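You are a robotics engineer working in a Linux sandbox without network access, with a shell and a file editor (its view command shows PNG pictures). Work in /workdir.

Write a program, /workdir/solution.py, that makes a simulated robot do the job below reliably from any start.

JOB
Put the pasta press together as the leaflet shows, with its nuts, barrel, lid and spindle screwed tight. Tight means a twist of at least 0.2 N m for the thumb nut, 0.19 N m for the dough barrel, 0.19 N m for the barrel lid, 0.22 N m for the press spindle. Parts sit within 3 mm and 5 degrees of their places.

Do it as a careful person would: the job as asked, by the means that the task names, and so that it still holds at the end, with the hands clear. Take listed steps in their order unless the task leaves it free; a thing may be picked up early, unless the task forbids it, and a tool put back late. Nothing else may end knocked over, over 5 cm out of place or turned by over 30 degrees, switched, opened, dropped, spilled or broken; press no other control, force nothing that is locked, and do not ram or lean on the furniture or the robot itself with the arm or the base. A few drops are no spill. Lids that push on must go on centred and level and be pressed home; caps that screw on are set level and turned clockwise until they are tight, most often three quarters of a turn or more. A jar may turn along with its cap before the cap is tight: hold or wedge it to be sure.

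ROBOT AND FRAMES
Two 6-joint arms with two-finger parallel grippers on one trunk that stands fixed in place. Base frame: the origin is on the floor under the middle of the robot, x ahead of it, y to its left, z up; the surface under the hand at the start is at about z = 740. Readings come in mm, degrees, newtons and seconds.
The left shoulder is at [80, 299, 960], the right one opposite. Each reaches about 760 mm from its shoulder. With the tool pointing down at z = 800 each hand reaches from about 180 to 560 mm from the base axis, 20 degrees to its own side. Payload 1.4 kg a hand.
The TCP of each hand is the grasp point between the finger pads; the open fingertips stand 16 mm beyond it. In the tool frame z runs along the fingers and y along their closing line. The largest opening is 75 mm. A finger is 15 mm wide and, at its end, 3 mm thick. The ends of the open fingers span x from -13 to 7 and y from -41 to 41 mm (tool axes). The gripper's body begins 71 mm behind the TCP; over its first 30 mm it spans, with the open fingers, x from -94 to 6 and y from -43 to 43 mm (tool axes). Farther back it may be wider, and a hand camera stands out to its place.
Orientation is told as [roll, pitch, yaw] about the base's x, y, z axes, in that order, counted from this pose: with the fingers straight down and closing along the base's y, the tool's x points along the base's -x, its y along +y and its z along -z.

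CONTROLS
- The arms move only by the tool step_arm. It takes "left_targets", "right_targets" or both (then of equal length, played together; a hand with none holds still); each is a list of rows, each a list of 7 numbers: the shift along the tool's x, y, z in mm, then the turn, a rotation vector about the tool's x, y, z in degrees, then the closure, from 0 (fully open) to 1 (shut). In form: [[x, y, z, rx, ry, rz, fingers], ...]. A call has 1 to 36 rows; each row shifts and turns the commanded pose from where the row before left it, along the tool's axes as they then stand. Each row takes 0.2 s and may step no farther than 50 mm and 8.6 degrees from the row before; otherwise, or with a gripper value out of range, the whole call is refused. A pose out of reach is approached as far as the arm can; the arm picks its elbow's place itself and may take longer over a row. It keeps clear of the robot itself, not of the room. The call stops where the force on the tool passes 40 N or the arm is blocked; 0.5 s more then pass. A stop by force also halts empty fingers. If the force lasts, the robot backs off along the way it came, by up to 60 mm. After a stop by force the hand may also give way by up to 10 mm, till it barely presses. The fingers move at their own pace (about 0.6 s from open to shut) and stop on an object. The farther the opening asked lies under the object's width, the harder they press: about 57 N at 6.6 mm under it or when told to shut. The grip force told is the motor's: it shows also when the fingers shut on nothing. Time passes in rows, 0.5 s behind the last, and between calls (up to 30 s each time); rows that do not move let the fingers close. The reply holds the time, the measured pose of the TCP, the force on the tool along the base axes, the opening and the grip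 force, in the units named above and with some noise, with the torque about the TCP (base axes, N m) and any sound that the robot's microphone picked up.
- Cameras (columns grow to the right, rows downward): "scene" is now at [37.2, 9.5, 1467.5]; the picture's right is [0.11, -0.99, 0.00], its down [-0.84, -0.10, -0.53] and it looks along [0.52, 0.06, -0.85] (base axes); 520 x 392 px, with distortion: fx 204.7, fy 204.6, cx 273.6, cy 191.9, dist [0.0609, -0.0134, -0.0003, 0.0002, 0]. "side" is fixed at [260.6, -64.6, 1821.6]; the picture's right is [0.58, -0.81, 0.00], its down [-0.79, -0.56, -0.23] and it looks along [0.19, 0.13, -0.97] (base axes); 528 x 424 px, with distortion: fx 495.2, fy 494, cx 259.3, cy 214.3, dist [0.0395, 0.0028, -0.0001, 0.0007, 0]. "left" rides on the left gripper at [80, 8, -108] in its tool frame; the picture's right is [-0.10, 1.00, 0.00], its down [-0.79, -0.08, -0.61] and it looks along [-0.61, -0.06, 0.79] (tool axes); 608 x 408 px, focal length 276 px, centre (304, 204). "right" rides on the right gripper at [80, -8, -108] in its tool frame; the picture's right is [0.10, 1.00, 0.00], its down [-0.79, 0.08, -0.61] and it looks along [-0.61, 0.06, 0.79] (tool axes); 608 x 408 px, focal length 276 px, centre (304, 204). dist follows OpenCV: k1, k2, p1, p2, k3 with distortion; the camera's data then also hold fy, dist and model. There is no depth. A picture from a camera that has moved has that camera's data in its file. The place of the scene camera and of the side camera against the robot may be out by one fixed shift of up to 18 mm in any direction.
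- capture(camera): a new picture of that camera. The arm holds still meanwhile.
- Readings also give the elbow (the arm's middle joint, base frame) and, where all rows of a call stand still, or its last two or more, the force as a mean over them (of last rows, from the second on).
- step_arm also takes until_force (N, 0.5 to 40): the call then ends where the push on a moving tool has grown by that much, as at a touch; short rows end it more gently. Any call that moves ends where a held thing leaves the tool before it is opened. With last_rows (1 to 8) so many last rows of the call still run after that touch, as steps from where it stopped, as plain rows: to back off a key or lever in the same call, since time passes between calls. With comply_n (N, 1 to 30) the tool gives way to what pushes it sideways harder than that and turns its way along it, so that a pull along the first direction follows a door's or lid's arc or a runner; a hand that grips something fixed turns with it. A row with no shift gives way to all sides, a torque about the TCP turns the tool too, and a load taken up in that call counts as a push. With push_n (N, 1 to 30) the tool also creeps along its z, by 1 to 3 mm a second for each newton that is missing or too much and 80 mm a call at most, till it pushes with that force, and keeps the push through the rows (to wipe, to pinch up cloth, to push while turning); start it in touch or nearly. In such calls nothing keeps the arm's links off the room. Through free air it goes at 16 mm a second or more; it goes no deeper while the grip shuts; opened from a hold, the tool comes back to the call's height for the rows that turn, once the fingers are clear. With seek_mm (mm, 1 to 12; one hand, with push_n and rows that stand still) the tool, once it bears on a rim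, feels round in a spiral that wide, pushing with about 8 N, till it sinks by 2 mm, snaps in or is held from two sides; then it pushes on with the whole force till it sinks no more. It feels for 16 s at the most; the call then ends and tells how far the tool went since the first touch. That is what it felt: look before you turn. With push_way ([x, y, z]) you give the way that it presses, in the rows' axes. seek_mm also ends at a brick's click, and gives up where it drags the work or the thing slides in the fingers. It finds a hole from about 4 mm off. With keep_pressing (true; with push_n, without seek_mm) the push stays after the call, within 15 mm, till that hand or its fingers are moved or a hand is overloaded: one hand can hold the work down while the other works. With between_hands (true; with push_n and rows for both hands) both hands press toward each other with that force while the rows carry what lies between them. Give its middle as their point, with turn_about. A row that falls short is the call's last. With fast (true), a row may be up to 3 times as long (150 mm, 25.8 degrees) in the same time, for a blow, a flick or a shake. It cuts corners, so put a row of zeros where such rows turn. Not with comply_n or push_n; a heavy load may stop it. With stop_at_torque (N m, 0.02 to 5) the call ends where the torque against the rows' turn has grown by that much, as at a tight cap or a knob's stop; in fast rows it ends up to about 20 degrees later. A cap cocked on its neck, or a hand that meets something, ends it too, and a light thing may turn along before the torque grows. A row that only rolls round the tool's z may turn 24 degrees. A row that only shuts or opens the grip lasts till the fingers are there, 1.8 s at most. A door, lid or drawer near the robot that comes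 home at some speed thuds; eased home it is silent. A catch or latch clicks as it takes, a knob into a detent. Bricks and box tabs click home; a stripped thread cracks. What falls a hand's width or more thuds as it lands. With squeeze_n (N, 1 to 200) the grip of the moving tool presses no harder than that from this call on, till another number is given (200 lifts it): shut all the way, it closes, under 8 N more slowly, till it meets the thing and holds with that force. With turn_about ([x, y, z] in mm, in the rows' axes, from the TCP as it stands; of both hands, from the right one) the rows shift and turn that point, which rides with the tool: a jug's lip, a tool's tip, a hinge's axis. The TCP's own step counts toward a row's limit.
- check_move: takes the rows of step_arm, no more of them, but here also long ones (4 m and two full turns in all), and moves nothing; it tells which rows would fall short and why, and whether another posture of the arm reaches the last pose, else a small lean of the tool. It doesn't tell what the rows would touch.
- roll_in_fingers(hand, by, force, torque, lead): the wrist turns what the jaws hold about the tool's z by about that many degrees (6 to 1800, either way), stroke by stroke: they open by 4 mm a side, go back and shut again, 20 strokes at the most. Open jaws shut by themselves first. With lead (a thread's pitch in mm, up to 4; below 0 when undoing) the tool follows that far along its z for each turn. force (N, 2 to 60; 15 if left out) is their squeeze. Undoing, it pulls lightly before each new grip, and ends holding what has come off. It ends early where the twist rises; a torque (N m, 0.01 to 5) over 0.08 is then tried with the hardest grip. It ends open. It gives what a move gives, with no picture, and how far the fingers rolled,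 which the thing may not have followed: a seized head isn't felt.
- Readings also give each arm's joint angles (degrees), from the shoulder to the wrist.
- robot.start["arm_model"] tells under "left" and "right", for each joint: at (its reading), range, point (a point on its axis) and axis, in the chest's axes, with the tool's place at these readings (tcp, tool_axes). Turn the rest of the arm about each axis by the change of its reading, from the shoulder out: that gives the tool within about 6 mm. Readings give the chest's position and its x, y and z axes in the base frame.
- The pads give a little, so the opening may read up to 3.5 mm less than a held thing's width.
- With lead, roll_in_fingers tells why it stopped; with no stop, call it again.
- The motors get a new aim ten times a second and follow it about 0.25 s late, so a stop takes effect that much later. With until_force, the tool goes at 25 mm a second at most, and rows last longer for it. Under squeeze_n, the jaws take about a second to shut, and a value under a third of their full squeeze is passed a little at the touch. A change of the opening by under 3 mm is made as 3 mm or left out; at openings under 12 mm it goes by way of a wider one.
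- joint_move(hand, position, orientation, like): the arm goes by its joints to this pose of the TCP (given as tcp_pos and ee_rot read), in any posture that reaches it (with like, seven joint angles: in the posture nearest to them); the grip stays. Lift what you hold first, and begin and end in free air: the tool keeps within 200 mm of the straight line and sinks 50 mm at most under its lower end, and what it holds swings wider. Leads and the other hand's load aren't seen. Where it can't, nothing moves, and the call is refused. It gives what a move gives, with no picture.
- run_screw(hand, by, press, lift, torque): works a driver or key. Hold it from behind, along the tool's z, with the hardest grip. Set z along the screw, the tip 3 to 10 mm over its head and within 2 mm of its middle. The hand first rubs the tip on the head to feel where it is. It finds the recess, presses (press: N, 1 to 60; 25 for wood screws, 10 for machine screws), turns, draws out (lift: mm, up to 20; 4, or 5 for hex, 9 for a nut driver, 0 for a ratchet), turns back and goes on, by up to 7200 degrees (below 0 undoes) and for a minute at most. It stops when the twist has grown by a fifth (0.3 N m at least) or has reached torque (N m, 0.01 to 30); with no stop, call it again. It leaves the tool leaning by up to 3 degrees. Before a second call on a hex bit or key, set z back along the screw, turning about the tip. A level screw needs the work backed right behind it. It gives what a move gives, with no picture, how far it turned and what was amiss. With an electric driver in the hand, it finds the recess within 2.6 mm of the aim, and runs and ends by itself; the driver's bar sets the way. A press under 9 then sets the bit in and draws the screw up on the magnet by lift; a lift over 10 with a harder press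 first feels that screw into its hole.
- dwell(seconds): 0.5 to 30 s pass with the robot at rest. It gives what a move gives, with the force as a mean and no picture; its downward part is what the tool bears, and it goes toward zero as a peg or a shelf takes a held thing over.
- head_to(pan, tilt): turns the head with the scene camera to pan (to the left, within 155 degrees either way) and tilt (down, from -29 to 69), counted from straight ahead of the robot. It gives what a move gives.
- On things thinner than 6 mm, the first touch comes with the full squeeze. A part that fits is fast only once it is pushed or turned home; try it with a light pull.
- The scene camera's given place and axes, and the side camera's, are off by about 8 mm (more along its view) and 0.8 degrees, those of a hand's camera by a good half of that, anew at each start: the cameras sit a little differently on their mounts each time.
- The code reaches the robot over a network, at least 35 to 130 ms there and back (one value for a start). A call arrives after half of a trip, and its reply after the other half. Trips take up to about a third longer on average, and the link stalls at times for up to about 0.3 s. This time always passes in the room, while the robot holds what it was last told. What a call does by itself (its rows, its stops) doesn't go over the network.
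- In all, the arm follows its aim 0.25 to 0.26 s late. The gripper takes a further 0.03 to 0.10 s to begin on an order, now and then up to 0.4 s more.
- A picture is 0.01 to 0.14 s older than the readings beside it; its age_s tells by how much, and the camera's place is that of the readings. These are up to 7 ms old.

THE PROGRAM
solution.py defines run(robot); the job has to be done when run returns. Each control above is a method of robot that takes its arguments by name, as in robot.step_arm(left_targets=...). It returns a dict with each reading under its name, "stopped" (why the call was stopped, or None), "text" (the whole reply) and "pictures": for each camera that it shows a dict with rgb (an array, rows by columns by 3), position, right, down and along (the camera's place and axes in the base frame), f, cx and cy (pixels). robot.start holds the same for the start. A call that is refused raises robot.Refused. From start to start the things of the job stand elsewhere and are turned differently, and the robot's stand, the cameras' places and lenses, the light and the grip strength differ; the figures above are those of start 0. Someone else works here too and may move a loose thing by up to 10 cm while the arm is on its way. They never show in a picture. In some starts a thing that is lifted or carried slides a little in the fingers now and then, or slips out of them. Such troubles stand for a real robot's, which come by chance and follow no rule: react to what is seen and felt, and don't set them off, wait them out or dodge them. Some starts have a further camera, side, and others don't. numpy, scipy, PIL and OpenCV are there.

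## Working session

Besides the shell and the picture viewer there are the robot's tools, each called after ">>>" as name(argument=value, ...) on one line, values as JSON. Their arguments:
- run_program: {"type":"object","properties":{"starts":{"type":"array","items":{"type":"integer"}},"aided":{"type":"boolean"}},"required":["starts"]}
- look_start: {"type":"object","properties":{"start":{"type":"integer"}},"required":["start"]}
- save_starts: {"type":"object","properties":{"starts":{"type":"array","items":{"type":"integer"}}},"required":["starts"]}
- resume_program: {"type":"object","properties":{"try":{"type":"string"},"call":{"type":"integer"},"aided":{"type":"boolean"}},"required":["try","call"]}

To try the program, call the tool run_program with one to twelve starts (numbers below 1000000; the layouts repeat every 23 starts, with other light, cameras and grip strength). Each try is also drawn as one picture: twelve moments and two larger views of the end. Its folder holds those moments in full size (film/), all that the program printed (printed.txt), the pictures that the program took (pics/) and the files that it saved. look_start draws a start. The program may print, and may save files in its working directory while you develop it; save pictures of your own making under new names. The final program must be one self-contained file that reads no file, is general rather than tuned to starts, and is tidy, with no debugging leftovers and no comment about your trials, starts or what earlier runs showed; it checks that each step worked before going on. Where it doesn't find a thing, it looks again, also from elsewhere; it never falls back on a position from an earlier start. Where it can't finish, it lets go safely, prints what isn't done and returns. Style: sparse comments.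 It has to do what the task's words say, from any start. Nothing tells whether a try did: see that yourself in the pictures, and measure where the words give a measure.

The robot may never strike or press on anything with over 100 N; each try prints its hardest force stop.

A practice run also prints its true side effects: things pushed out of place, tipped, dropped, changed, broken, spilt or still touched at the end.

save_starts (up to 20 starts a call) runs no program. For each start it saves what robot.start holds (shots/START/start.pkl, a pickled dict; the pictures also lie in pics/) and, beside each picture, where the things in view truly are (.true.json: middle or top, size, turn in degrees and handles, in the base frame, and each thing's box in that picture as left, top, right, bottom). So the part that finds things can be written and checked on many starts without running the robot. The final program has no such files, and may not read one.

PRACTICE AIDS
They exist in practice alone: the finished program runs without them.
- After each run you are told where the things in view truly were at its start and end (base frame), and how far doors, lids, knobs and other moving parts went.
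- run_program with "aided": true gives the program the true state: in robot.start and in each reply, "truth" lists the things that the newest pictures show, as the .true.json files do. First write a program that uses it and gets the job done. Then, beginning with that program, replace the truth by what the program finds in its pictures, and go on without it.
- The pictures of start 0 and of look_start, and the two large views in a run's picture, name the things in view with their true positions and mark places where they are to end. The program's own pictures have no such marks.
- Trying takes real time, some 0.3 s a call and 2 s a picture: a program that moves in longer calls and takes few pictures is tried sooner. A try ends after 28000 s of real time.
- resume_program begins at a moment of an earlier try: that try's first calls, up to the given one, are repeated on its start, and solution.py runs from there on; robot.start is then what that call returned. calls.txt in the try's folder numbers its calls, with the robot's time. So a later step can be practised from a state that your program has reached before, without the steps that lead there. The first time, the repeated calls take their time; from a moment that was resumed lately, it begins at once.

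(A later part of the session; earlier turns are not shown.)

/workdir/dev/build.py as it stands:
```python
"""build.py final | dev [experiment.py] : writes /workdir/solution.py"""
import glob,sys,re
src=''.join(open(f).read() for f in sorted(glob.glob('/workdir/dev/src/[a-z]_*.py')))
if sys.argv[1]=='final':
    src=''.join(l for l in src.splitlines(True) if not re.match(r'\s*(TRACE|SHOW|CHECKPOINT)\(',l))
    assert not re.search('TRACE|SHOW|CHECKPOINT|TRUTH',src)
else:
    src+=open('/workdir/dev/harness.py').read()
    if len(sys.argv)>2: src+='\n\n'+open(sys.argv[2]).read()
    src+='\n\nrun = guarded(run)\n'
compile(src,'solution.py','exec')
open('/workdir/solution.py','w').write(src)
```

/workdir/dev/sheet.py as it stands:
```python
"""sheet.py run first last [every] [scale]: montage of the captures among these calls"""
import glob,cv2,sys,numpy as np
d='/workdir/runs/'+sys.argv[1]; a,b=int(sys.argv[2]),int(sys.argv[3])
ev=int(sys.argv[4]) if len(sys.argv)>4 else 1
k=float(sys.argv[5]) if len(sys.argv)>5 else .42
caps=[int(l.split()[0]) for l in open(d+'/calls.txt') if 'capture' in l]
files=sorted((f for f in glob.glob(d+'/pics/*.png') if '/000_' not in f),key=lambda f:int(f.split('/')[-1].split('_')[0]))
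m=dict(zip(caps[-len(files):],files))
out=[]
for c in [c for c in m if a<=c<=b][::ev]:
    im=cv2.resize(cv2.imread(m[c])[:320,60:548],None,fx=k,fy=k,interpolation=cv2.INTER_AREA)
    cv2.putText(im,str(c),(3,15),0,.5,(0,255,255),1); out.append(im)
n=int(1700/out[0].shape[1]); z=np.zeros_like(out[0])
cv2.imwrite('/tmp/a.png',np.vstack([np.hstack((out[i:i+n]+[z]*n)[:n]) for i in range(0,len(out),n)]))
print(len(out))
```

>>> run_program(starts=[235,236,237,238,239,240,241,242,243,244,245,246])

```text
start 235: the program ran to its end; ended at 1370 s after 729 calls; force stops 0; side effects: none; picture: runs/053_start235/film.png
truly, at the start (base frame, mm): pasta press base middle [520.0, -19.0, 787.0], turned -89.0 degrees; pasta dish middle [522.0, 347.0, 753.0], turned 10.0 degrees; three-armed plate middle [645.0, -216.0, 749.0], turned -86.0 degrees; wooden leg middle [345.0, -135.0, 770.0], turned -58.0 degrees; wooden leg middle [495.0, -211.0, 770.0], turned -118.0 degrees; wooden leg middle [537.0, -143.0, 770.0], turned -24.0 degrees; pasta die middle [408.0, 126.0, 749.0], turned 35.0 degrees; dough piston middle [658.0, 56.0, 761.0], turned 170.0 degrees; dough barrel middle [528.0, 225.0, 778.0], turned -5.0 degrees; barrel lid middle [661.0, 302.0, 751.0], turned 166.0 degrees; press spindle middle [387.0, -368.0, 767.0], turned 114.0 degrees; thumb nut middle [421.0, -464.0, 747.0], turned -34.0 degrees; thumb nut middle [380.0, -206.0, 747.0], turned -32.0 degrees; thumb nut middle [439.0, -169.0, 747.0], turned 22.0 degrees; spindle holder middle [525.0, -365.0, 755.0], turned -90.0 degrees; small reamer cone middle [565.0, -545.0, 760.0], turned -90.0 degrees
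truly, at the end (base frame, mm): pasta press base middle [295.0, -24.0, 787.0], turned -130.0 degrees; pasta dish middle [294.0, -24.0, 767.0], turned -64.0 degrees; three-armed plate middle [298.0, -8.0, 823.0], turned -11.0 degrees; wooden leg middle [345.0, -66.0, 784.0], turned -49.0 degrees; wooden leg middle [232.0, -47.0, 784.0], turned -86.0 degrees; wooden leg middle [306.0, 41.0, 784.0], turned 12.0 degrees; pasta die middle [294.0, -24.0, 831.0], turned 6.0 degrees; dough piston middle [295.0, -24.0, 861.0], turned 138.0 degrees; dough barrel middle [295.0, -24.0, 861.0], turned 8.0 degrees; barrel lid middle [295.0, -24.0, 900.0], turned 170.0 degrees; press spindle middle [295.0, -24.0, 912.0], turned -137.0 degrees; thumb nut middle [345.0, -67.0, 829.0], turned 72.0 degrees; thumb nut middle [233.0, -47.0, 829.0], turned 50.0 degrees; thumb nut middle [306.0, 41.0, 829.0], turned 99.0 degrees; spindle holder middle [525.0, -365.0, 755.0], turned -90.0 degrees; fine juice sieve middle [500.0, -685.0, 753.0], turned -90.0 degrees
Setback: the leg is no longer seen on the table
Setback: the barrel is not where it was
The pasta press is put together.

start 236: the program ran to its end; ended at 1338 s after 743 calls; force stops 0; side effects: none; picture: runs/053_start236/film.png
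truly, at the start (base frame, mm): pasta press base middle [578.0, -135.0, 787.0], turned -4.0 degrees; pasta dish middle [445.0, 87.0, 753.0], turned 116.0 degrees; three-armed plate middle [644.0, -339.0, 749.0], turned -95.0 degrees; wooden leg middle [541.0, -326.0, 770.0], turned 66.0 degrees; wooden leg middle [449.0, -58.0, 770.0], turned -70.0 degrees; wooden leg middle [437.0, -472.0, 770.0], turned -74.0 degrees; pasta die middle [499.0, 226.0, 749.0], turned 27.0 degrees; dough piston middle [669.0, 122.0, 761.0], turned -135.0 degrees; dough barrel middle [604.0, 15.0, 778.0], turned -60.0 degrees; barrel lid middle [663.0, 216.0, 751.0], turned 177.0 degrees; press spindle middle [484.0, -359.0, 767.0], turned 88.0 degrees; thumb nut middle [316.0, -170.0, 747.0], turned 54.0 degrees; thumb nut middle [396.0, -132.0, 747.0], turned -75.0 degrees; thumb nut middle [403.0, -321.0, 747.0], turned -147.0 degrees; spindle holder middle [525.0, -465.0, 755.0], turned -90.0 degrees
truly, at the end (base frame, mm): pasta press base middle [277.0, -36.0, 787.0], turned -10.0 degrees; pasta dish middle [277.0, -37.0, 767.0], turned -168.0 degrees; three-armed plate middle [280.0, -20.0, 823.0], turned -10.0 degrees; wooden leg middle [215.0, -58.0, 784.0], turned 126.0 degrees; wooden leg middle [327.0, -79.0, 784.0], turned -64.0 degrees; wooden leg middle [289.0, 28.0, 784.0], turned 4.0 degrees; pasta die middle [277.0, -36.0, 831.0], turned -20.0 degrees; dough piston middle [277.0, -36.0, 861.0], turned -172.0 degrees; dough barrel middle [277.0, -36.0, 861.0], turned 7.0 degrees; barrel lid middle [277.0, -36.0, 900.0], turned -148.0 degrees; press spindle middle [277.0, -36.0, 912.0], turned -143.0 degrees; thumb nut middle [289.0, 29.0, 829.0], turned 123.0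 degrees; thumb nut middle [327.0, -79.0, 829.0], turned -23.0 degrees; thumb nut middle [215.0, -59.0, 829.0], turned -43.0 degrees; spindle holder middle [525.0, -465.0, 755.0], turned -90.0 degrees; small reamer cone middle [565.0, -645.0, 760.0], turned -90.0 degrees
The pasta press is put together.

start 237: the program ran to its end; ended at 1359 s after 791 calls; force stops 0; side effects: none; picture: runs/053_start237/film.png
truly, at the start (base frame, mm): pasta press base middle [520.0, 70.0, 787.0], turned -90.0 degrees; pasta dish middle [353.0, 65.0, 753.0], turned -85.0 degrees; three-armed plate middle [552.0, -141.0, 749.0], turned -87.0 degrees; wooden leg middle [647.0, -34.0, 770.0], turned 94.0 degrees; wooden leg middle [470.0, -342.0, 770.0], turned -16.0 degrees; wooden leg middle [698.0, -204.0, 770.0], turned 152.0 degrees; pasta die middle [350.0, 269.0, 749.0], turned -176.0 degrees; dough piston middle [444.0, 203.0, 761.0], turned 62.0 degrees; dough barrel middle [633.0, 249.0, 778.0], turned 140.0 degrees; barrel lid middle [565.0, 353.0, 751.0], turned -148.0 degrees; press spindle middle [271.0, -105.0, 767.0], turned 128.0 degrees; thumb nut middle [380.0, -108.0, 747.0], turned 176.0 degrees; thumb nut middle [292.0, -279.0, 747.0], turned -134.0 degrees; thumb nut middle [678.0, -276.0, 747.0], turned -42.0 degrees; fine juice sieve middle [500.0, -585.0, 753.0], turned -90.0 degrees; small reamer cone middle [565.0, -445.0, 760.0], turned -90.0 degrees
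truly, at the end (base frame, mm): pasta press base middle [296.0, 23.0, 787.0], turned -51.0 degrees; pasta dish middle [296.0, 24.0, 767.0], turned -108.0 degrees; three-armed plate middle [309.0, 33.0, 823.0], turned -51.0 degrees; wooden leg middle [347.0, 64.0, 784.0], turned 110.0 degrees; wooden leg middle [306.0, -43.0, 784.0], turned 36.0 degrees; wooden leg middle [234.0, 47.0, 784.0], turned -129.0 degrees; pasta die middle [296.0, 23.0, 831.0], turned 139.0 degrees; dough piston middle [296.0, 22.0, 861.0], turned 26.0 degrees; dough barrel middle [296.0, 22.0, 861.0], turned 161.0 degrees; barrel lid middle [296.0, 22.0, 900.0], turned 130.0 degrees; press spindle middle [296.0, 22.0, 912.0], turned 142.0 degrees; thumb nut middle [235.0, 47.0, 829.0], turned -111.0 degrees; thumb nut middle [306.0, -42.0, 829.0], turned -50.0 degrees; thumb nut middle [347.0, 64.0, 829.0], turned 54.0 degrees; fine juice sieve middle [500.0, -585.0, 753.0], turned -90.0 degrees; small reamer cone middle [565.0, -445.0, 760.0], turned -90.0 degrees
The pasta press is put together.

start 238: the program ran to its end; ended at 1336 s after 729 calls; force stops 0; side effects: none; picture: runs/053_start238/film.png
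truly, at the start (base frame, mm): pasta press base middle [524.0, 17.0, 787.0], turned -97.0 degrees; pasta dish middle [563.0, 195.0, 753.0], turned -77.0 degrees; three-armed plate middle [669.0, -167.0, 749.0], turned -91.0 degrees; wooden leg middle [532.0, -178.0, 770.0], turned -55.0 degrees; wooden leg middle [353.0, -47.0, 770.0], turned -172.0 degrees; wooden leg middle [305.0, -102.0, 770.0], turned 97.0 degrees; pasta die middle [709.0, 197.0, 749.0], turned 11.0 degrees; dough piston middle [411.0, 196.0, 761.0], turned -15.0 degrees; dough barrel middle [697.0, 91.0, 778.0], turned 22.0 degrees; barrel lid middle [569.0, 321.0, 751.0], turned -44.0 degrees; press spindle middle [793.0, -281.0, 767.0], turned -89.0 degrees; thumb nut middle [534.0, -115.0, 747.0], turned 156.0 degrees; thumb nut middle [492.0, -284.0, 747.0], turned -57.0 degrees; thumb nut middle [387.0, -322.0, 747.0], turned -81.0 degrees; spindle holder middle [575.0, -315.0, 755.0], turned -90.0 degrees; fine juice sieve middle [550.0, -635.0, 753.0], turned -90.0 degrees
truly, at the end (base frame, mm): pasta press base middle [311.0, 23.0, 787.0], turned -115.0 degrees; pasta dish middle [311.0, 23.0, 767.0], turned -116.0 degrees; three-armed plate middle [311.0, 39.0, 823.0], turned 5.0 degrees; wooden leg middle [371.0, -5.0, 784.0], turned -29.0 degrees; wooden leg middle [257.0, -16.0, 784.0], turned -159.0 degrees; wooden leg middle [305.0, 89.0, 784.0], turned 114.0 degrees; pasta die middle [312.0, 23.0, 831.0], turned -28.0 degrees; dough piston middle [312.0, 23.0, 861.0], turned -49.0 degrees; dough barrel middle [312.0, 23.0, 861.0], turned 64.0 degrees; barrel lid middle [312.0, 23.0, 900.0], turned -124.0 degrees; press spindle middle [312.0, 23.0, 912.0], turned -124.0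 degrees; thumb nut middle [305.0, 88.0, 829.0], turned -44.0 degrees; thumb nut middle [371.0, -5.0, 829.0], turned 22.0 degrees; thumb nut middle [257.0, -15.0, 829.0], turned 21.0 degrees; fine juice sieve middle [550.0, -635.0, 753.0], turned -90.0 degrees
The pasta press is put together.

start 239: the program ran to its end; ended at 1398 s after 774 calls; force stops 0; side effects: none; picture: runs/053_start239/film.png
truly, at the start (base frame, mm): pasta press base middle [559.0, 28.0, 787.0], turned -86.0 degrees; pasta dish middle [455.0, 199.0, 753.0], turned 104.0 degrees; three-armed plate middle [652.0, -152.0, 749.0], turned -90.0 degrees; wooden leg middle [489.0, -173.0, 770.0], turned 34.0 degrees; wooden leg middle [628.0, -260.0, 770.0], turned 122.0 degrees; wooden leg middle [340.0, 50.0, 770.0], turned -91.0 degrees; pasta die middle [272.0, 91.0, 749.0], turned -42.0 degrees; dough piston middle [579.0, 219.0, 761.0], turned -116.0 degrees; dough barrel middle [707.0, 366.0, 778.0], turned 105.0 degrees; barrel lid middle [441.0, 332.0, 751.0], turned -53.0 degrees; press spindle middle [462.0, -273.0, 767.0], turned 120.0 degrees; thumb nut middle [444.0, -384.0, 747.0], turned -100.0 degrees; thumb nut middle [411.0, 45.0, 747.0], turned 131.0 degrees; thumb nut middle [490.0, -95.0, 747.0], turned 152.0 degrees; spindle holder middle [525.0, -315.0, 755.0], turned -90.0 degrees; small reamer cone middle [565.0, -495.0, 760.0], turned -90.0 degrees
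truly, at the end (base frame, mm): pasta press base middle [330.0, 27.0, 787.0], turned -58.0 degrees; pasta dish middle [329.0, 28.0, 767.0], turned 70.0 degrees; three-armed plate middle [345.0, 36.0, 823.0], turned -58.0 degrees; wooden leg middle [332.0, -39.0, 784.0], turned 62.0 degrees; wooden leg middle [386.0, 61.0, 784.0], turned 163.0 degrees; wooden leg middle [272.0, 58.0, 784.0], turned -85.0 degrees; pasta die middle [330.0, 26.0, 831.0], turned -53.0 degrees; dough piston middle [330.0, 27.0, 861.0], turned -152.0 degrees; dough barrel middle [330.0, 27.0, 861.0], turned 118.0 degrees; barrel lid middle [330.0, 27.0, 900.0], turned -32.0 degrees; press spindle middle [330.0, 27.0, 912.0], turned -134.0 degrees; thumb nut middle [272.0, 58.0, 829.0], turned 15.0 degrees; thumb nut middle [332.0, -39.0, 829.0], turned 174.0 degrees; thumb nut middle [386.0, 62.0, 829.0], turned -65.0 degrees; fine juice sieve middle [500.0, -635.0, 753.0], turned -90.0 degrees; small reamer cone middle [565.0, -495.0, 760.0], turned -90.0 degrees
Setback: the die is no longer seen on the table
The pasta press is put together.

start 240: the program ran to its end; ended at 1420 s after 759 calls; force stops 0; side effects: none; picture: runs/053_start240/film.png
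truly, at the start (base frame, mm): pasta press base middle [597.0, 63.0, 787.0], turned 95.0 degrees; pasta dish middle [311.0, 190.0, 753.0], turned -89.0 degrees; three-armed plate middle [647.0, -163.0, 749.0], turned -104.0 degrees; wooden leg middle [447.0, -228.0, 770.0], turned 176.0 degrees; wooden leg middle [715.0, 76.0, 770.0], turned -17.0 degrees; wooden leg middle [463.0, 89.0, 770.0], turned -61.0 degrees; pasta die middle [523.0, 190.0, 749.0], turned -179.0 degrees; dough piston middle [473.0, 268.0, 761.0], turned 129.0 degrees; dough barrel middle [530.0, 409.0, 778.0], turned -107.0 degrees; barrel lid middle [673.0, 294.0, 751.0], turned -128.0 degrees; press spindle middle [721.0, -325.0, 767.0], turned -56.0 degrees; thumb nut middle [546.0, -391.0, 747.0], turned -2.0 degrees; thumb nut middle [468.0, -69.0, 747.0], turned -14.0 degrees; thumb nut middle [524.0, -176.0, 747.0], turned 98.0 degrees; spindle holder middle [575.0, -315.0, 755.0], turned -90.0 degrees; fine juice sieve middle [550.0, -635.0, 753.0], turned -90.0 degrees
truly, at the end (base frame, mm): pasta press base middle [290.0, 16.0, 787.0], turned 55.0 degrees; pasta dish middle [289.0, 15.0, 767.0], turned -81.0 degrees; three-armed plate middle [305.0, 23.0, 823.0], turned -66.0 degrees; wooden leg middle [350.0, 43.0, 784.0], turned -145.0 degrees; wooden leg middle [283.0, -50.0, 784.0], turned -92.0 degrees; wooden leg middle [236.0, 55.0, 784.0], turned -90.0 degrees; pasta die middle [289.0, 17.0, 831.0], turned 143.0 degrees; dough piston middle [290.0, 16.0, 861.0], turned 82.0 degrees; dough barrel middle [290.0, 16.0, 861.0], turned -23.0 degrees; barrel lid middle [290.0, 16.0, 900.0], turned -107.0 degrees; press spindle middle [290.0, 16.0, 912.0], turned 36.0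 degrees; thumb nut middle [350.0, 43.0, 829.0], turned -175.0 degrees; thumb nut middle [283.0, -50.0, 829.0], turned 94.0 degrees; thumb nut middle [236.0, 54.0, 829.0], turned -109.0 degrees; fine juice sieve middle [550.0, -635.0, 753.0], turned -90.0 degrees
Setback: the base is not where it was
Setback: the base is not where it was
The pasta press is put together.

start 241: the program ran to its end; ended at 1535 s after 864 calls; force stops 0; side effects: none; picture: runs/053_start241/film.png
truly, at the start (base frame, mm): pasta press base middle [618.0, 3.0, 787.0], turned -177.0 degrees; pasta dish middle [418.0, 202.0, 753.0], turned 129.0 degrees; three-armed plate middle [530.0, -203.0, 749.0], turned -90.0 degrees; wooden leg middle [734.0, -332.0, 770.0], turned 74.0 degrees; wooden leg middle [420.0, -115.0, 770.0], turned -172.0 degrees; wooden leg middle [387.0, -312.0, 770.0], turned 81.0 degrees; pasta die middle [468.0, 65.0, 749.0], turned -164.0 degrees; dough piston middle [362.0, 19.0, 761.0], turned -109.0 degrees; dough barrel middle [666.0, 184.0, 778.0], turned 25.0 degrees; barrel lid middle [611.0, 339.0, 751.0], turned -161.0 degrees; press spindle middle [449.0, -384.0, 767.0], turned 32.0 degrees; thumb nut middle [299.0, -66.0, 747.0], turned -61.0 degrees; thumb nut middle [380.0, -54.0, 747.0], turned 57.0 degrees; thumb nut middle [489.0, -57.0, 747.0], turned -153.0 degrees; spindle holder middle [525.0, -365.0, 755.0], turned -90.0 degrees
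truly, at the end (base frame, mm): pasta press base middle [299.0, 26.0, 787.0], turned -177.0 degrees; pasta dish middle [298.0, 26.0, 767.0], turned -168.0 degrees; three-armed plate middle [314.0, 35.0, 823.0], turned -57.0 degrees; wooden leg middle [240.0, 56.0, 784.0], turned 161.0 degrees; wooden leg middle [354.0, 62.0, 784.0], turned -148.0 degrees; wooden leg middle [303.0, -40.0, 784.0], turned 132.0 degrees; pasta die middle [299.0, 26.0, 831.0], turned 176.0 degrees; dough piston middle [299.0, 26.0, 861.0], turned -102.0 degrees; dough barrel middle [300.0, 26.0, 861.0], turned -88.0 degrees; barrel lid middle [300.0, 26.0, 900.0], turned -145.0 degrees; press spindle middle [300.0, 26.0, 912.0], turned 63.0 degrees; thumb nut middle [354.0, 62.0, 829.0], turned -14.0 degrees; thumb nut middle [240.0, 56.0, 829.0], turned 128.0 degrees; thumb nut middle [303.0, -40.0, 829.0], turned -87.0 degrees; spindle holder middle [525.0, -365.0, 755.0], turned -90.0 degrees; fine juice sieve middle [500.0, -685.0, 753.0], turned -90.0 degrees
Setback: the left arm was stopped: stopped in row 8 (left hand): the held thing left the tool; the commanded pose is now the measured one
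The pasta press is put together.

start 242: the program ran to its end; ended at 1224 s after 655 calls; force stops 0; side effects: none; picture: runs/053_start242/film.png
truly, at the start (base frame, mm): pasta press base middle [407.0, 25.0, 787.0], turned 178.0 degrees; pasta dish middle [540.0, 246.0, 753.0], turned 117.0 degrees; three-armed plate middle [568.0, -215.0, 749.0], turned -159.0 degrees; wooden leg middle [442.0, -464.0, 770.0], turned -123.0 degrees; wooden leg middle [661.0, 90.0, 770.0], turned -102.0 degrees; wooden leg middle [637.0, -78.0, 770.0], turned -91.0 degrees; pasta die middle [476.0, 363.0, 749.0], turned -56.0 degrees; dough piston middle [581.0, 52.0, 761.0], turned 100.0 degrees; dough barrel middle [407.0, 208.0, 778.0], turned -10.0 degrees; barrel lid middle [674.0, 223.0, 751.0], turned 41.0 degrees; press spindle middle [415.0, -373.0, 767.0], turned -170.0 degrees; thumb nut middle [449.0, -223.0, 747.0], turned -92.0 degrees; thumb nut middle [441.0, -289.0, 747.0], turned -128.0 degrees; thumb nut middle [608.0, -354.0, 747.0], turned 142.0 degrees; spindle holder middle [525.0, -365.0, 755.0], turned -90.0 degrees; small reamer cone middle [565.0, -545.0, 760.0], turned -90.0 degrees
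truly, at the end (base frame, mm): pasta press base middle [293.0, 39.0, 787.0], turned 161.0 degrees; pasta dish middle [293.0, 40.0, 767.0], turned 74.0 degrees; three-armed plate middle [310.0, 41.0, 823.0], turned -79.0 degrees; wooden leg middle [272.0, -23.0, 784.0], turned -52.0 degrees; wooden leg middle [250.0, 89.0, 784.0], turned -166.0 degrees; wooden leg middle [358.0, 52.0, 784.0], turned -48.0 degrees; pasta die middle [293.0, 39.0, 831.0], turned -112.0 degrees; dough piston middle [294.0, 37.0, 861.0], turned 78.0 degrees; dough barrel middle [294.0, 38.0, 861.0], turned 10.0 degrees; barrel lid middle [294.0, 38.0, 900.0], turned 71.0 degrees; press spindle middle [294.0, 38.0, 912.0], turned -114.0 degrees; thumb nut middle [272.0, -24.0, 829.0], turned -19.0 degrees; thumb nut middle [250.0, 88.0, 829.0], turned -34.0 degrees; thumb nut middle [358.0, 52.0, 829.0], turned -108.0 degrees; spindle holder middle [525.0, -365.0, 755.0], turned -90.0 degrees; fine juice sieve middle [500.0, -685.0, 753.0], turned -90.0 degrees
The pasta press is put together.

start 243: the program ran to its end; ended at 1337 s after 727 calls; force stops 0; side effects: none; picture: runs/053_start243/film.png
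truly, at the start (base frame, mm): pasta press base middle [508.0, 67.0, 787.0], turned -89.0 degrees; pasta dish middle [555.0, 233.0, 753.0], turned 9.0 degrees; three-armed plate middle [551.0, -122.0, 749.0], turned -78.0 degrees; wooden leg middle [458.0, -371.0, 770.0], turned 64.0 degrees; wooden leg middle [453.0, 208.0, 770.0], turned -103.0 degrees; wooden leg middle [344.0, -103.0, 770.0], turned -62.0 degrees; pasta die middle [393.0, 433.0, 749.0], turned 2.0 degrees; dough piston middle [360.0, 292.0, 761.0], turned 23.0 degrees; dough barrel middle [267.0, 145.0, 778.0], turned 19.0 degrees; barrel lid middle [643.0, 355.0, 751.0], turned 15.0 degrees; press spindle middle [410.0, -197.0, 767.0], turned -24.0 degrees; thumb nut middle [643.0, -284.0, 747.0], turned -13.0 degrees; thumb nut middle [333.0, 22.0, 747.0], turned -125.0 degrees; thumb nut middle [430.0, -103.0, 747.0], turned -87.0 degrees; fine juice sieve middle [500.0, -585.0, 753.0], turned -90.0 degrees; small reamer cone middle [565.0, -445.0, 760.0], turned -90.0 degrees
truly, at the end (base frame, mm): pasta press base middle [295.0, 25.0, 787.0], turned -39.0 degrees; pasta dish middle [295.0, 26.0, 767.0], turned -25.0 degrees; three-armed plate middle [305.0, 38.0, 823.0], turned -39.0 degrees; wooden leg middle [336.0, 76.0, 784.0], turned 127.0 degrees; wooden leg middle [318.0, -37.0, 784.0], turned -142.0 degrees; wooden leg middle [229.0, 35.0, 784.0], turned -65.0 degrees; pasta die middle [294.0, 25.0, 831.0], turned -71.0 degrees; dough piston middle [294.0, 25.0, 861.0], turned -26.0 degrees; dough barrel middle [295.0, 25.0, 861.0], turned 77.0 degrees; barrel lid middle [295.0, 25.0, 900.0], turned 30.0 degrees; press spindle middle [295.0, 25.0, 912.0], turned 49.0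 degrees; thumb nut middle [336.0, 77.0, 829.0], turned 90.0 degrees; thumb nut middle [230.0, 35.0, 829.0], turned -92.0 degrees; thumb nut middle [319.0, -36.0, 829.0], turned -27.0 degrees; fine juice sieve middle [500.0, -585.0, 753.0], turned -90.0 degrees; small reamer cone middle [565.0, -445.0, 760.0], turned -90.0 degrees
Setback: the die is not where it was
The pasta press is put together.

start 244: the program ran to its end; ended at 1508 s after 865 calls; force stops 0; side effects: none; picture: runs/053_start244/film.png
truly, at the start (base frame, mm): pasta press base middle [520.0, 70.0, 787.0], turned -90.0 degrees; pasta dish middle [347.0, 97.0, 753.0], turned 19.0 degrees; three-armed plate middle [634.0, -143.0, 749.0], turned -90.0 degrees; wooden leg middle [612.0, 231.0, 770.0], turned -70.0 degrees; wooden leg middle [516.0, -171.0, 770.0], turned -106.0 degrees; wooden leg middle [427.0, -259.0, 770.0], turned -135.0 degrees; pasta die middle [381.0, 415.0, 749.0], turned 53.0 degrees; dough piston middle [239.0, 199.0, 761.0], turned -24.0 degrees; dough barrel middle [664.0, 46.0, 778.0], turned 38.0 degrees; barrel lid middle [471.0, 426.0, 751.0], turned 5.0 degrees; press spindle middle [418.0, -81.0, 767.0], turned -23.0 degrees; thumb nut middle [261.0, -95.0, 747.0], turned -99.0 degrees; thumb nut middle [322.0, -2.0, 747.0], turned 10.0 degrees; thumb nut middle [515.0, -54.0, 747.0], turned -170.0 degrees; spindle holder middle [525.0, -265.0, 755.0], turned -90.0 degrees; small reamer cone middle [565.0, -445.0, 760.0], turned -90.0 degrees
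truly, at the end (base frame, mm): pasta press base middle [301.0, 40.0, 787.0], turned -52.0 degrees; pasta dish middle [300.0, 40.0, 767.0], turned 3.0 degrees; three-armed plate middle [314.0, 50.0, 823.0], turned -52.0 degrees; wooden leg middle [352.0, 81.0, 784.0], turned -103.0 degrees; wooden leg middle [239.0, 65.0, 784.0], turned -56.0 degrees; wooden leg middle [310.0, -26.0, 784.0], turned -93.0 degrees; pasta die middle [300.0, 40.0, 831.0], turned -16.0 degrees; dough piston middle [301.0, 39.0, 861.0], turned 7.0 degrees; dough barrel middle [301.0, 40.0, 861.0], turned 75.0 degrees; barrel lid middle [301.0, 40.0, 900.0], turned 10.0 degrees; press spindle middle [301.0, 40.0, 912.0], turned -48.0 degrees; thumb nut middle [239.0, 64.0, 829.0], turned -70.0 degrees; thumb nut middle [352.0, 81.0, 829.0], turned 60.0 degrees; thumb nut middle [310.0, -26.0, 829.0], turned 156.0 degrees; fine juice sieve middle [500.0, -585.0, 753.0], turned -90.0 degrees; small reamer cone middle [565.0, -445.0, 760.0], turned -90.0 degrees
Setback: the dish is no longer seen on the table
Setback: the base is not where it was
The pasta press is put together.

start 245: the program ran to its end; ended at 2721 s after 1305 calls; force stops 0; side effects: none; picture: runs/053_start245/film.png
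truly, at the start (base frame, mm): pasta press base middle [570.0, -80.0, 787.0], turned -90.0 degrees; pasta dish middle [461.0, 258.0, 753.0], turned -94.0 degrees; three-armed plate middle [680.0, -257.0, 749.0], turned -99.0 degrees; wooden leg middle [482.0, -216.0, 770.0], turned -81.0 degrees; wooden leg middle [705.0, 40.0, 770.0], turned -11.0 degrees; wooden leg middle [438.0, -338.0, 770.0], turned 24.0 degrees; pasta die middle [418.0, 98.0, 749.0], turned -140.0 degrees; dough piston middle [428.0, -35.0, 761.0], turned 108.0 degrees; dough barrel middle [612.0, 83.0, 778.0], turned -9.0 degrees; barrel lid middle [712.0, 176.0, 751.0], turned 105.0 degrees; press spindle middle [507.0, -286.0, 767.0], turned 59.0 degrees; thumb nut middle [540.0, 72.0, 747.0], turned -125.0 degrees; thumb nut middle [401.0, -107.0, 747.0], turned 17.0 degrees; thumb nut middle [326.0, -49.0, 747.0], turned 148.0 degrees; spindle holder middle [575.0, -415.0, 755.0], turned -90.0 degrees; small reamer cone middle [615.0, -595.0, 760.0], turned -90.0 degrees
truly, at the end (base frame, mm): pasta press base middle [295.0, -30.0, 787.0], turned -104.0 degrees; pasta dish middle [296.0, -30.0, 767.0], turned -142.0 degrees; three-armed plate middle [365.0, 41.0, 765.0], turned -98.0 degrees; wooden leg middle [359.0, -46.0, 784.0], turned -64.0 degrees; wooden leg middle [277.0, 33.0, 784.0], turned -63.0 degrees; wooden leg middle [249.0, -78.0, 784.0], turned 80.0 degrees; pasta die middle [418.0, 98.0, 749.0], turned -140.0 degrees; dough piston middle [364.0, -413.0, 761.0], turned 51.0 degrees; dough barrel middle [612.0, 83.0, 778.0], turned -9.0 degrees; barrel lid middle [712.0, 176.0, 751.0], turned 105.0 degrees; press spindle middle [507.0, -286.0, 767.0], turned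 59.0 degrees; thumb nut middle [540.0, 72.0, 747.0], turned -125.0 degrees; thumb nut middle [363.0, -233.0, 747.0], turned 0.0 degrees; thumb nut middle [330.0, 159.0, 747.0], turned 173.0 degrees; spindle holder middle [575.0, -415.0, 755.0], turned -90.0 degrees
Setback: the right arm was stopped: stopped in row 8 (right hand): the held thing left the tool; the commanded pose is now the measured one
Setback: the right arm was stopped: stopped in row 29 (right hand): the held thing left the tool; the commanded pose is now the measured one
Setback: the plate was not found
Setback: the plate was not found
Setback: the plate was not found
Setback: the plate was not found
Setback: the plate was not found
Setback: the plate was not found
Setback: the plate was not found
Stopping: too many setbacks
Not done: plate, nut, nut, nut, die, barrel, piston, lid, spindle

start 246: the program ran to its end; ended at 1372 s after 744 calls; force stops 0; side effects: none; picture: runs/053_start246/film.png
truly, at the start (base frame, mm): pasta press base middle [520.0, -130.0, 787.0], turned -90.0 degrees; pasta dish middle [416.0, 48.0, 753.0], turned -100.0 degrees; three-armed plate middle [647.0, -307.0, 749.0], turned -97.0 degrees; wooden leg middle [438.0, -405.0, 770.0], turned -159.0 degrees; wooden leg middle [369.0, -93.0, 770.0], turned -163.0 degrees; wooden leg middle [649.0, -433.0, 770.0], turned 75.0 degrees; pasta die middle [469.0, 217.0, 749.0], turned -98.0 degrees; dough piston middle [662.0, -64.0, 761.0], turned -10.0 degrees; dough barrel middle [616.0, 146.0, 778.0], turned 176.0 degrees; barrel lid middle [632.0, 28.0, 751.0], turned -163.0 degrees; press spindle middle [450.0, -311.0, 767.0], turned -87.0 degrees; thumb nut middle [361.0, -307.0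, 747.0], turned -166.0 degrees; thumb nut middle [374.0, -238.0, 747.0], turned -93.0 degrees; thumb nut middle [435.0, -558.0, 747.0], turned 62.0 degrees; spindle holder middle [525.0, -465.0, 755.0], turned -90.0 degrees
truly, at the end (base frame, mm): pasta press base middle [291.0, -25.0, 787.0], turned -8.0 degrees; pasta dish middle [291.0, -26.0, 767.0], turned -79.0 degrees; three-armed plate middle [294.0, -9.0, 823.0], turned -9.0 degrees; wooden leg middle [302.0, 40.0, 784.0], turned -90.0 degrees; wooden leg middle [343.0, -67.0, 784.0], turned -160.0 degrees; wooden leg middle [231.0, -50.0, 784.0], turned 179.0 degrees; pasta die middle [291.0, -25.0, 831.0], turned -142.0 degrees; dough piston middle [292.0, -26.0, 861.0], turned 21.0 degrees; dough barrel middle [292.0, -25.0, 861.0], turned -114.0 degrees; barrel lid middle [292.0, -25.0, 900.0], turned -70.0 degrees; press spindle middle [292.0, -25.0, 912.0], turned 37.0 degrees; thumb nut middle [301.0, 40.0, 829.0], turned -68.0 degrees; thumb nut middle [343.0, -66.0, 829.0], turned -20.0 degrees; thumb nut middle [230.0, -50.0, 829.0], turned 174.0 degrees; spindle holder middle [525.0, -465.0, 755.0], turned -90.0 degrees; small reamer cone middle [565.0, -645.0, 760.0], turned -90.0 degrees
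The pasta press is put together.
```

View /workdir/runs/053_start245/film.png

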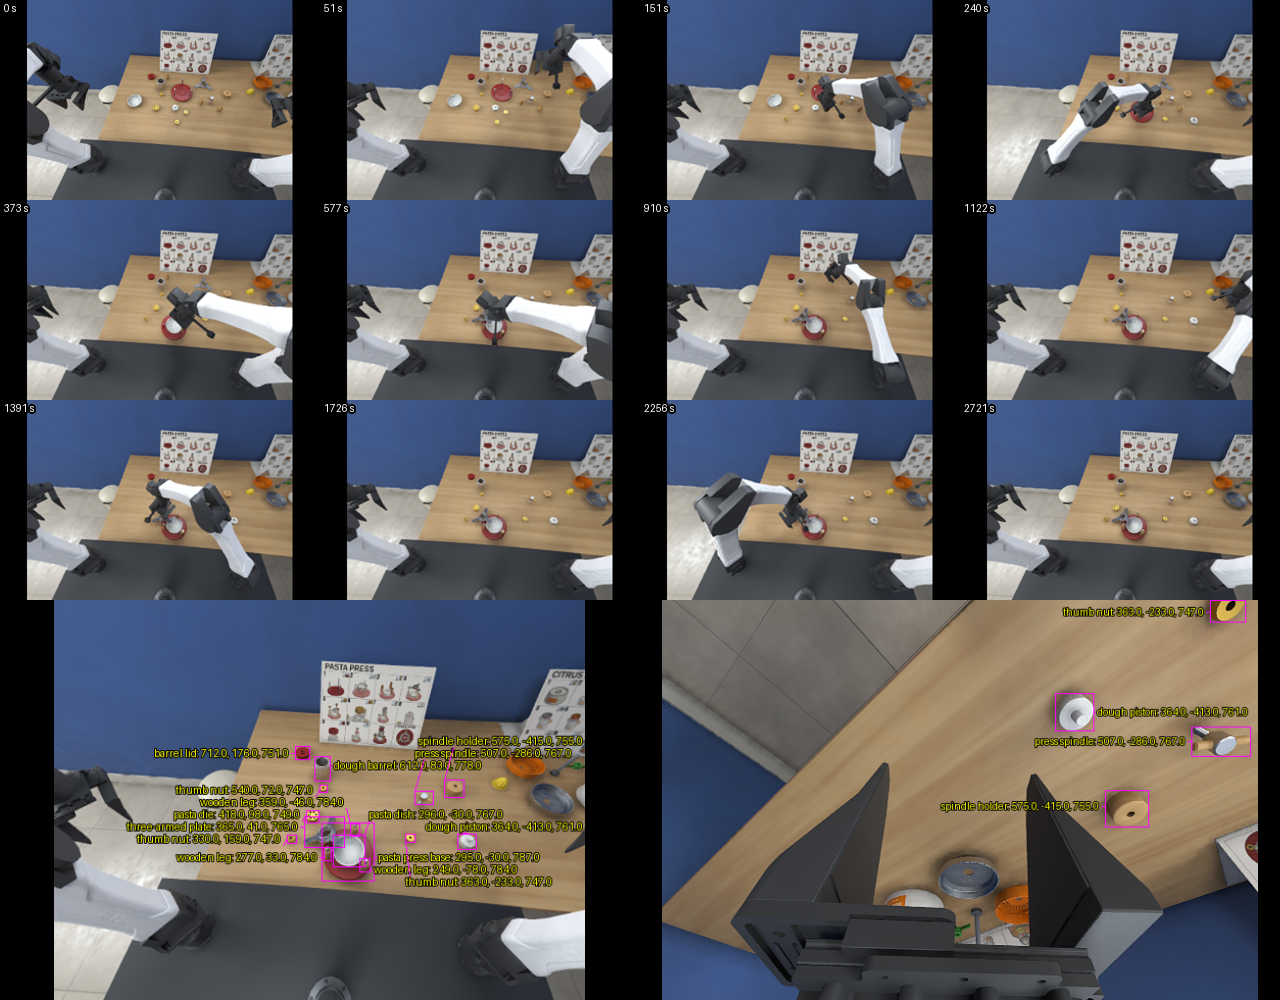

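```bash
cd /workdir; grep -n "left the tool\|thud" runs/053_start245/calls.txt | cut -c1-250; grep -n "left the tool\|thud" runs/053_start241/calls.txt | cut -c1-250; sed -n 1,5p runs/053_start245/calls.txt | cut -c1-250
```

```text
1 0.8 s joint_move
2 2.7 s step_arm
3 3.5 s joint_move
4 5.4 s step_arm
5 6.2 s joint_move
```

```bash
cd /workdir; awk '$2>560 && $2<800 {printf "%s:%s:%s ", $1,$2,substr($4,1,4)}' runs/053_start245/calls.txt; echo; python dev/sheet.py 053_start245 305 420 1 0.49
```

```text
371:561.2:step 372:561.3:capt 373:562.6:step 374:562.6:capt 375:564.4:step 376:564.4:capt 377:565.5:step 378:566.5:step 379:568.2:step 380:569.8:step 381:569.8:capt 382:576.6:step 383:577.4:join 384:578.1:join 385:579.1:step 386:580.5:step 387:582.5:step 388:586.1:step 389:586.2:capt 390:588.2:step 391:588.2:capt 392:592.8:step 393:592.9:capt 394:599.1:step 395:599.2:capt 396:601.9:step 397:602.0:capt 398:610.5:step 399:611.3:join 400:616.5:step 401:616.5:capt 402:619.9:step 403:620.0:capt 404:626.3:step 405:626.4:capt 406:635.8:step 407:636.6:join 408:641.6:step 409:641.6:capt 410:648.9:step 411:648.9:capt 412:651.6:step 413:651.7:capt 414:656.3:step 415:656.3:capt 416:660.7:step 417:660.8:capt 418:663.9:step 419:663.9:capt 420:668.8:step 421:668.9:capt 422:677.3:step 423:677.3:capt 424:685.3:step 425:686.1:join 426:692.9:step 427:692.9:capt 428:696.2:step 429:696.3:capt 430:703.0:step 431:703.1:capt 432:711.0:step 433:711.1:capt 434:714.3:step 435:714.4:capt 436:721.2:step 437:721.3:capt 438:731.8:step 439:731.8:capt 440:735.7:step 441:735.8:capt 442:740.1:step 443:740.2:capt 444:742.2:step 445:742.3:capt 446:744.5:step 447:744.6:capt 448:748.0:step 449:748.1:capt 450:751.0:step 451:751.0:capt 452:753.7:step 453:753.8:capt 454:756.1:step 455:756.1:capt 456:761.3:step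 457:761.3:capt 458:763.0:step 459:763.7:join 460:765.9:step 461:765.9:capt 462:769.8:step 463:769.9:capt 464:774.2:step 465:774.2:capt 466:776.1:step 467:776.1:capt 468:778.4:step 469:778.4:capt 470:781.9:step 471:782.0:capt 472:784.8:step 473:784.9:capt 474:787.7:step 475:787.8:capt 476:790.3:step 477:790.3:capt 478:795.5:step 479:795.5:capt 
37
```

View /tmp/a.png

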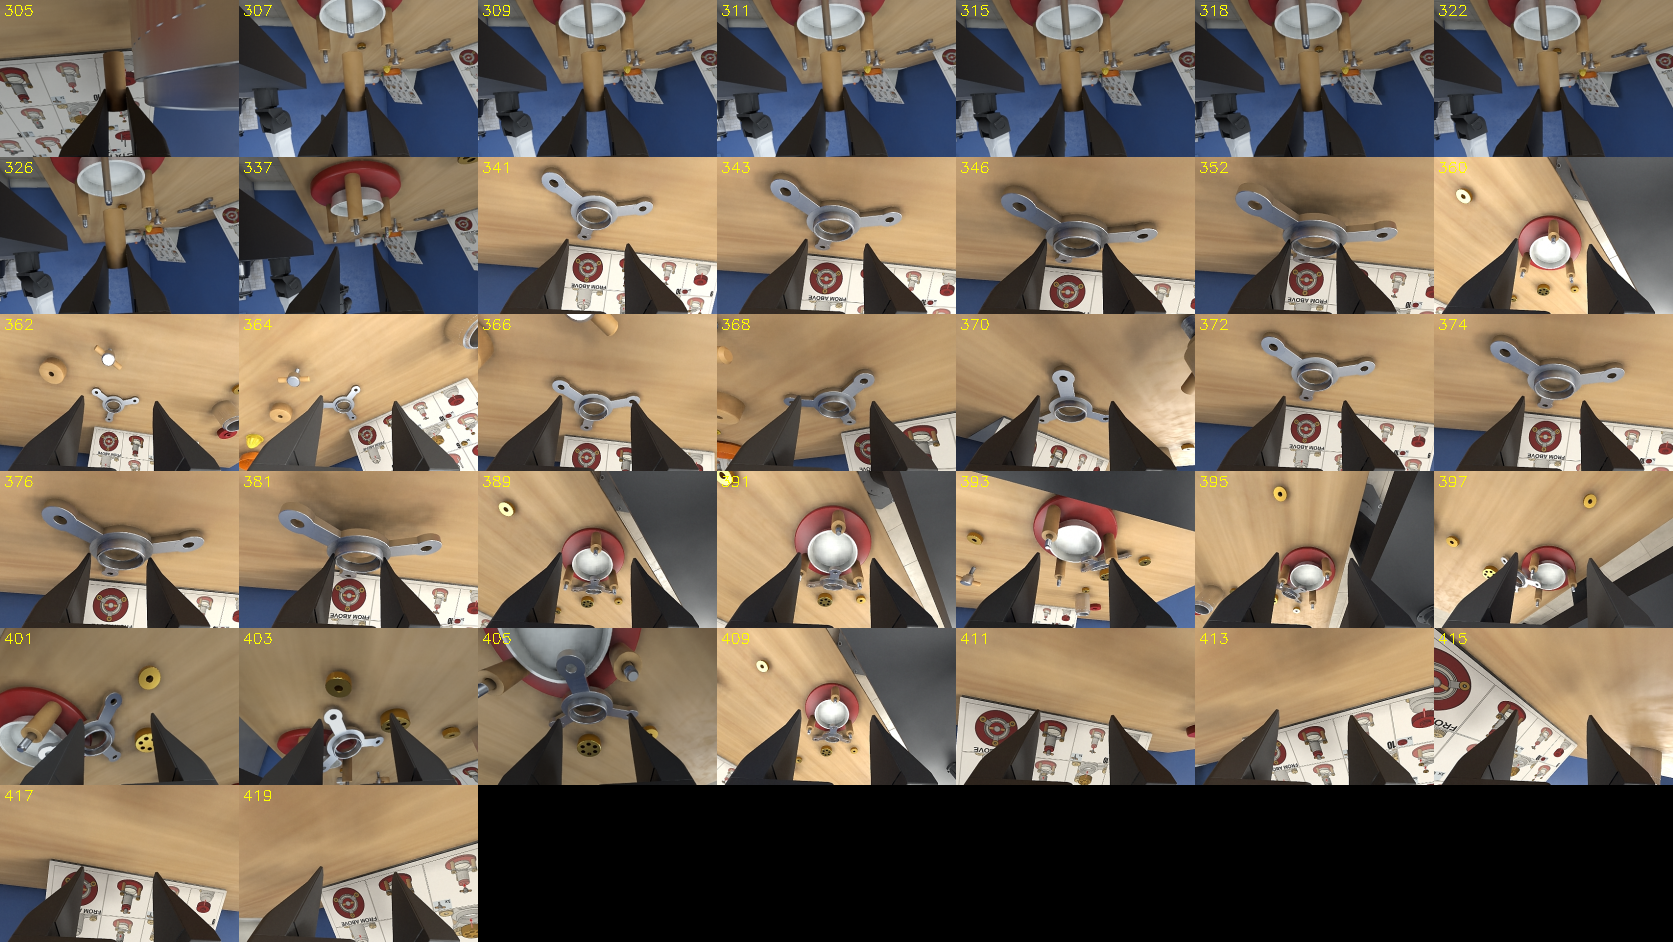

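```bash
cd /workdir/dev; cat exp/cap650.py; python build.py dev exp/cap650.py; cat exp/x40.py | head -60
```

```text
DEV["cap"] = 640
CASES = [("leg", 90), ("nut", 90), ("nut", 180), ("die", 90), ("die", 180), ("barrel", 90), ("barrel", 180), ("piston", 90),
         ("lid", 90), ("lid", 180), ("spindle", 90), ("piston", 180)]


def ALL(kind):
    return [(t["centre"], t["tilt"], round(t["yaw"])) for t in DEV["truth"] if NAME.get(t["name"]) == kind]


def run(robot):
    kind, tip = CASES[(int(os.getcwd().split("start")[-1]) - 92) % 12]
    job = Job(robot)
    world = job.world
    DEV["cap"] = 620
    for arm in job.arms:
        arm.sync()
        arm.follow([inverse(arm.side, station(arm.side, *PARK))])
    job.persist(job.find_all)
    CHECKPOINT(job, "surveyed")
    TRACE("CASE", kind, tip)

    def cost(arm, thing, T, grip):
        G = tool_on(T, grip)
        return ease(arm, [G, backed(G, 25), backed(G, 55)], grip.hold.opening, obstacles(world, [thing]))

    flip = HOLDS[kind][0]._replace(pinch=max(SHAPES[kind].height - HOLDS[kind][0].pinch + 1.5, 2)) if kind != "piston" else Hold(3, 44, 64)

    def topple():
        moves = []
        for arm, thing in product(job.arms, world.all(kind)):
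            spots = spare_spots(world, job.free, thing, world.pose(thing)[:2, 3], [arm.side])[:24:12]
            for takes in list(plan_takes(arm, thing, (30, 45))):
                first, take = takes[0]
                for spot, yaw in product(spots, range(0, 360, 20)) if first < np.inf else ():
                    target, put = raised(resting(thing.shape, spot, yaw, 90), 2 if tip == 180 else 30 if take.hold.width == 26 else 14), take._replace(yaw=0)
                    extra = tip == 180 and min(cost(a, thing, target, Grip(90 - 90 * s, s * t, flip)) for a in job.arms for s in (1, -1) for t in (125, 135))
                    moves.append(Move(first + extra + cost(arm, thing, target, put), arm, thing, take, put, target))
        move = cheapest(moves)
        TRACE("TOPPLE", move.cost, move.take, move.target[:3, 3])
        job.take(move)
        try:
            job.set_down(move)
        except Setback as s:
            TRACE("toppling", s)
        return move.thing

    def invert(thing):
        moves, T = [], world.pose(thing)
        hold = HOLDS[kind][0]
        hold = hold._replace(pinch=max(thing.shape.height - hold.pinch + 1.5, 2))
        for arm, tilt, s in product(job.arms, (125, 135, 145), (1, -1)):
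            take = Grip(90 - 90 * s, s * tilt, flip)
            first = cost(arm, thing, T, take)
            for spot, yaw in product(spare_spots(world, job.free, thing, T[:2, 3], [arm.side])[:24:12], range(0, 360, 20)) if first < np.inf else ():
                target, put = raised(resting(thing.shape, spot, 0, 180), 3), take._replace(yaw=yaw)
                moves.append(Move(first + cost(arm, thing, target, put), arm, thing, take, put, target))
        move = cheapest(moves) if moves else None
        TRACE("INVERT", move and (move.cost, move.take, move.target[:3, 3]))
        if move and move.cost < np.inf:
            job.take(move)
            try:
```

>>> run_program(starts=[245], aided=true)

```text
start 245: the program ran to its end; ended at 644 s after 398 calls; force stops 0; side effects: none; picture: runs/054_start245/film.png
truly, at the start (base frame, mm): pasta press base middle [570.0, -80.0, 787.0], turned -90.0 degrees; pasta dish middle [461.0, 258.0, 753.0], turned -94.0 degrees; three-armed plate middle [680.0, -257.0, 749.0], turned -99.0 degrees; wooden leg middle [482.0, -216.0, 770.0], turned -81.0 degrees; wooden leg middle [705.0, 40.0, 770.0], turned -11.0 degrees; wooden leg middle [438.0, -338.0, 770.0], turned 24.0 degrees; pasta die middle [418.0, 98.0, 749.0], turned -140.0 degrees; dough piston middle [428.0, -35.0, 761.0], turned 108.0 degrees; dough barrel middle [612.0, 83.0, 778.0], turned -9.0 degrees; barrel lid middle [712.0, 176.0, 751.0], turned 105.0 degrees; press spindle middle [507.0, -286.0, 767.0], turned 59.0 degrees; thumb nut middle [540.0, 72.0, 747.0], turned -125.0 degrees; thumb nut middle [401.0, -107.0, 747.0], turned 17.0 degrees; thumb nut middle [326.0, -49.0, 747.0], turned 148.0 degrees; spindle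 holder middle [575.0, -415.0, 755.0], turned -90.0 degrees; small reamer cone middle [615.0, -595.0, 760.0], turned -90.0 degrees
truly, at the end (base frame, mm): pasta press base middle [296.0, -27.0, 787.0], turned -105.0 degrees; pasta dish middle [296.0, -27.0, 767.0], turned -145.0 degrees; three-armed plate middle [313.0, -32.0, 823.0], turned -105.0 degrees; wooden leg middle [359.0, -44.0, 784.0], turned -52.0 degrees; wooden leg middle [279.0, 37.0, 784.0], turned -86.0 degrees; wooden leg middle [250.0, -75.0, 784.0], turned 83.0 degrees; pasta die middle [418.0, 98.0, 749.0], turned -140.0 degrees; dough piston middle [363.0, -411.0, 761.0], turned 52.0 degrees; dough barrel middle [612.0, 83.0, 778.0], turned -9.0 degrees; barrel lid middle [712.0, 176.0, 751.0], turned 105.0 degrees; press spindle middle [507.0, -286.0, 767.0], turned 59.0 degrees; thumb nut middle [540.0, 72.0, 747.0], turned -125.0 degrees; thumb nut middle [279.0, 36.0, 830.0], turned 84.0 degrees; thumb nut middle [345.0, 175.0, 747.0], turned 177.0 degrees
CRASH ^^^^^^^^^^^^^^^^^^^^^^^^^^^^^^^^^^^^^^^^^^
  File "solution.py", line 2273, in _traced_call
    raise RuntimeError("TIME CAP")
RuntimeError: TIME CAP
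```

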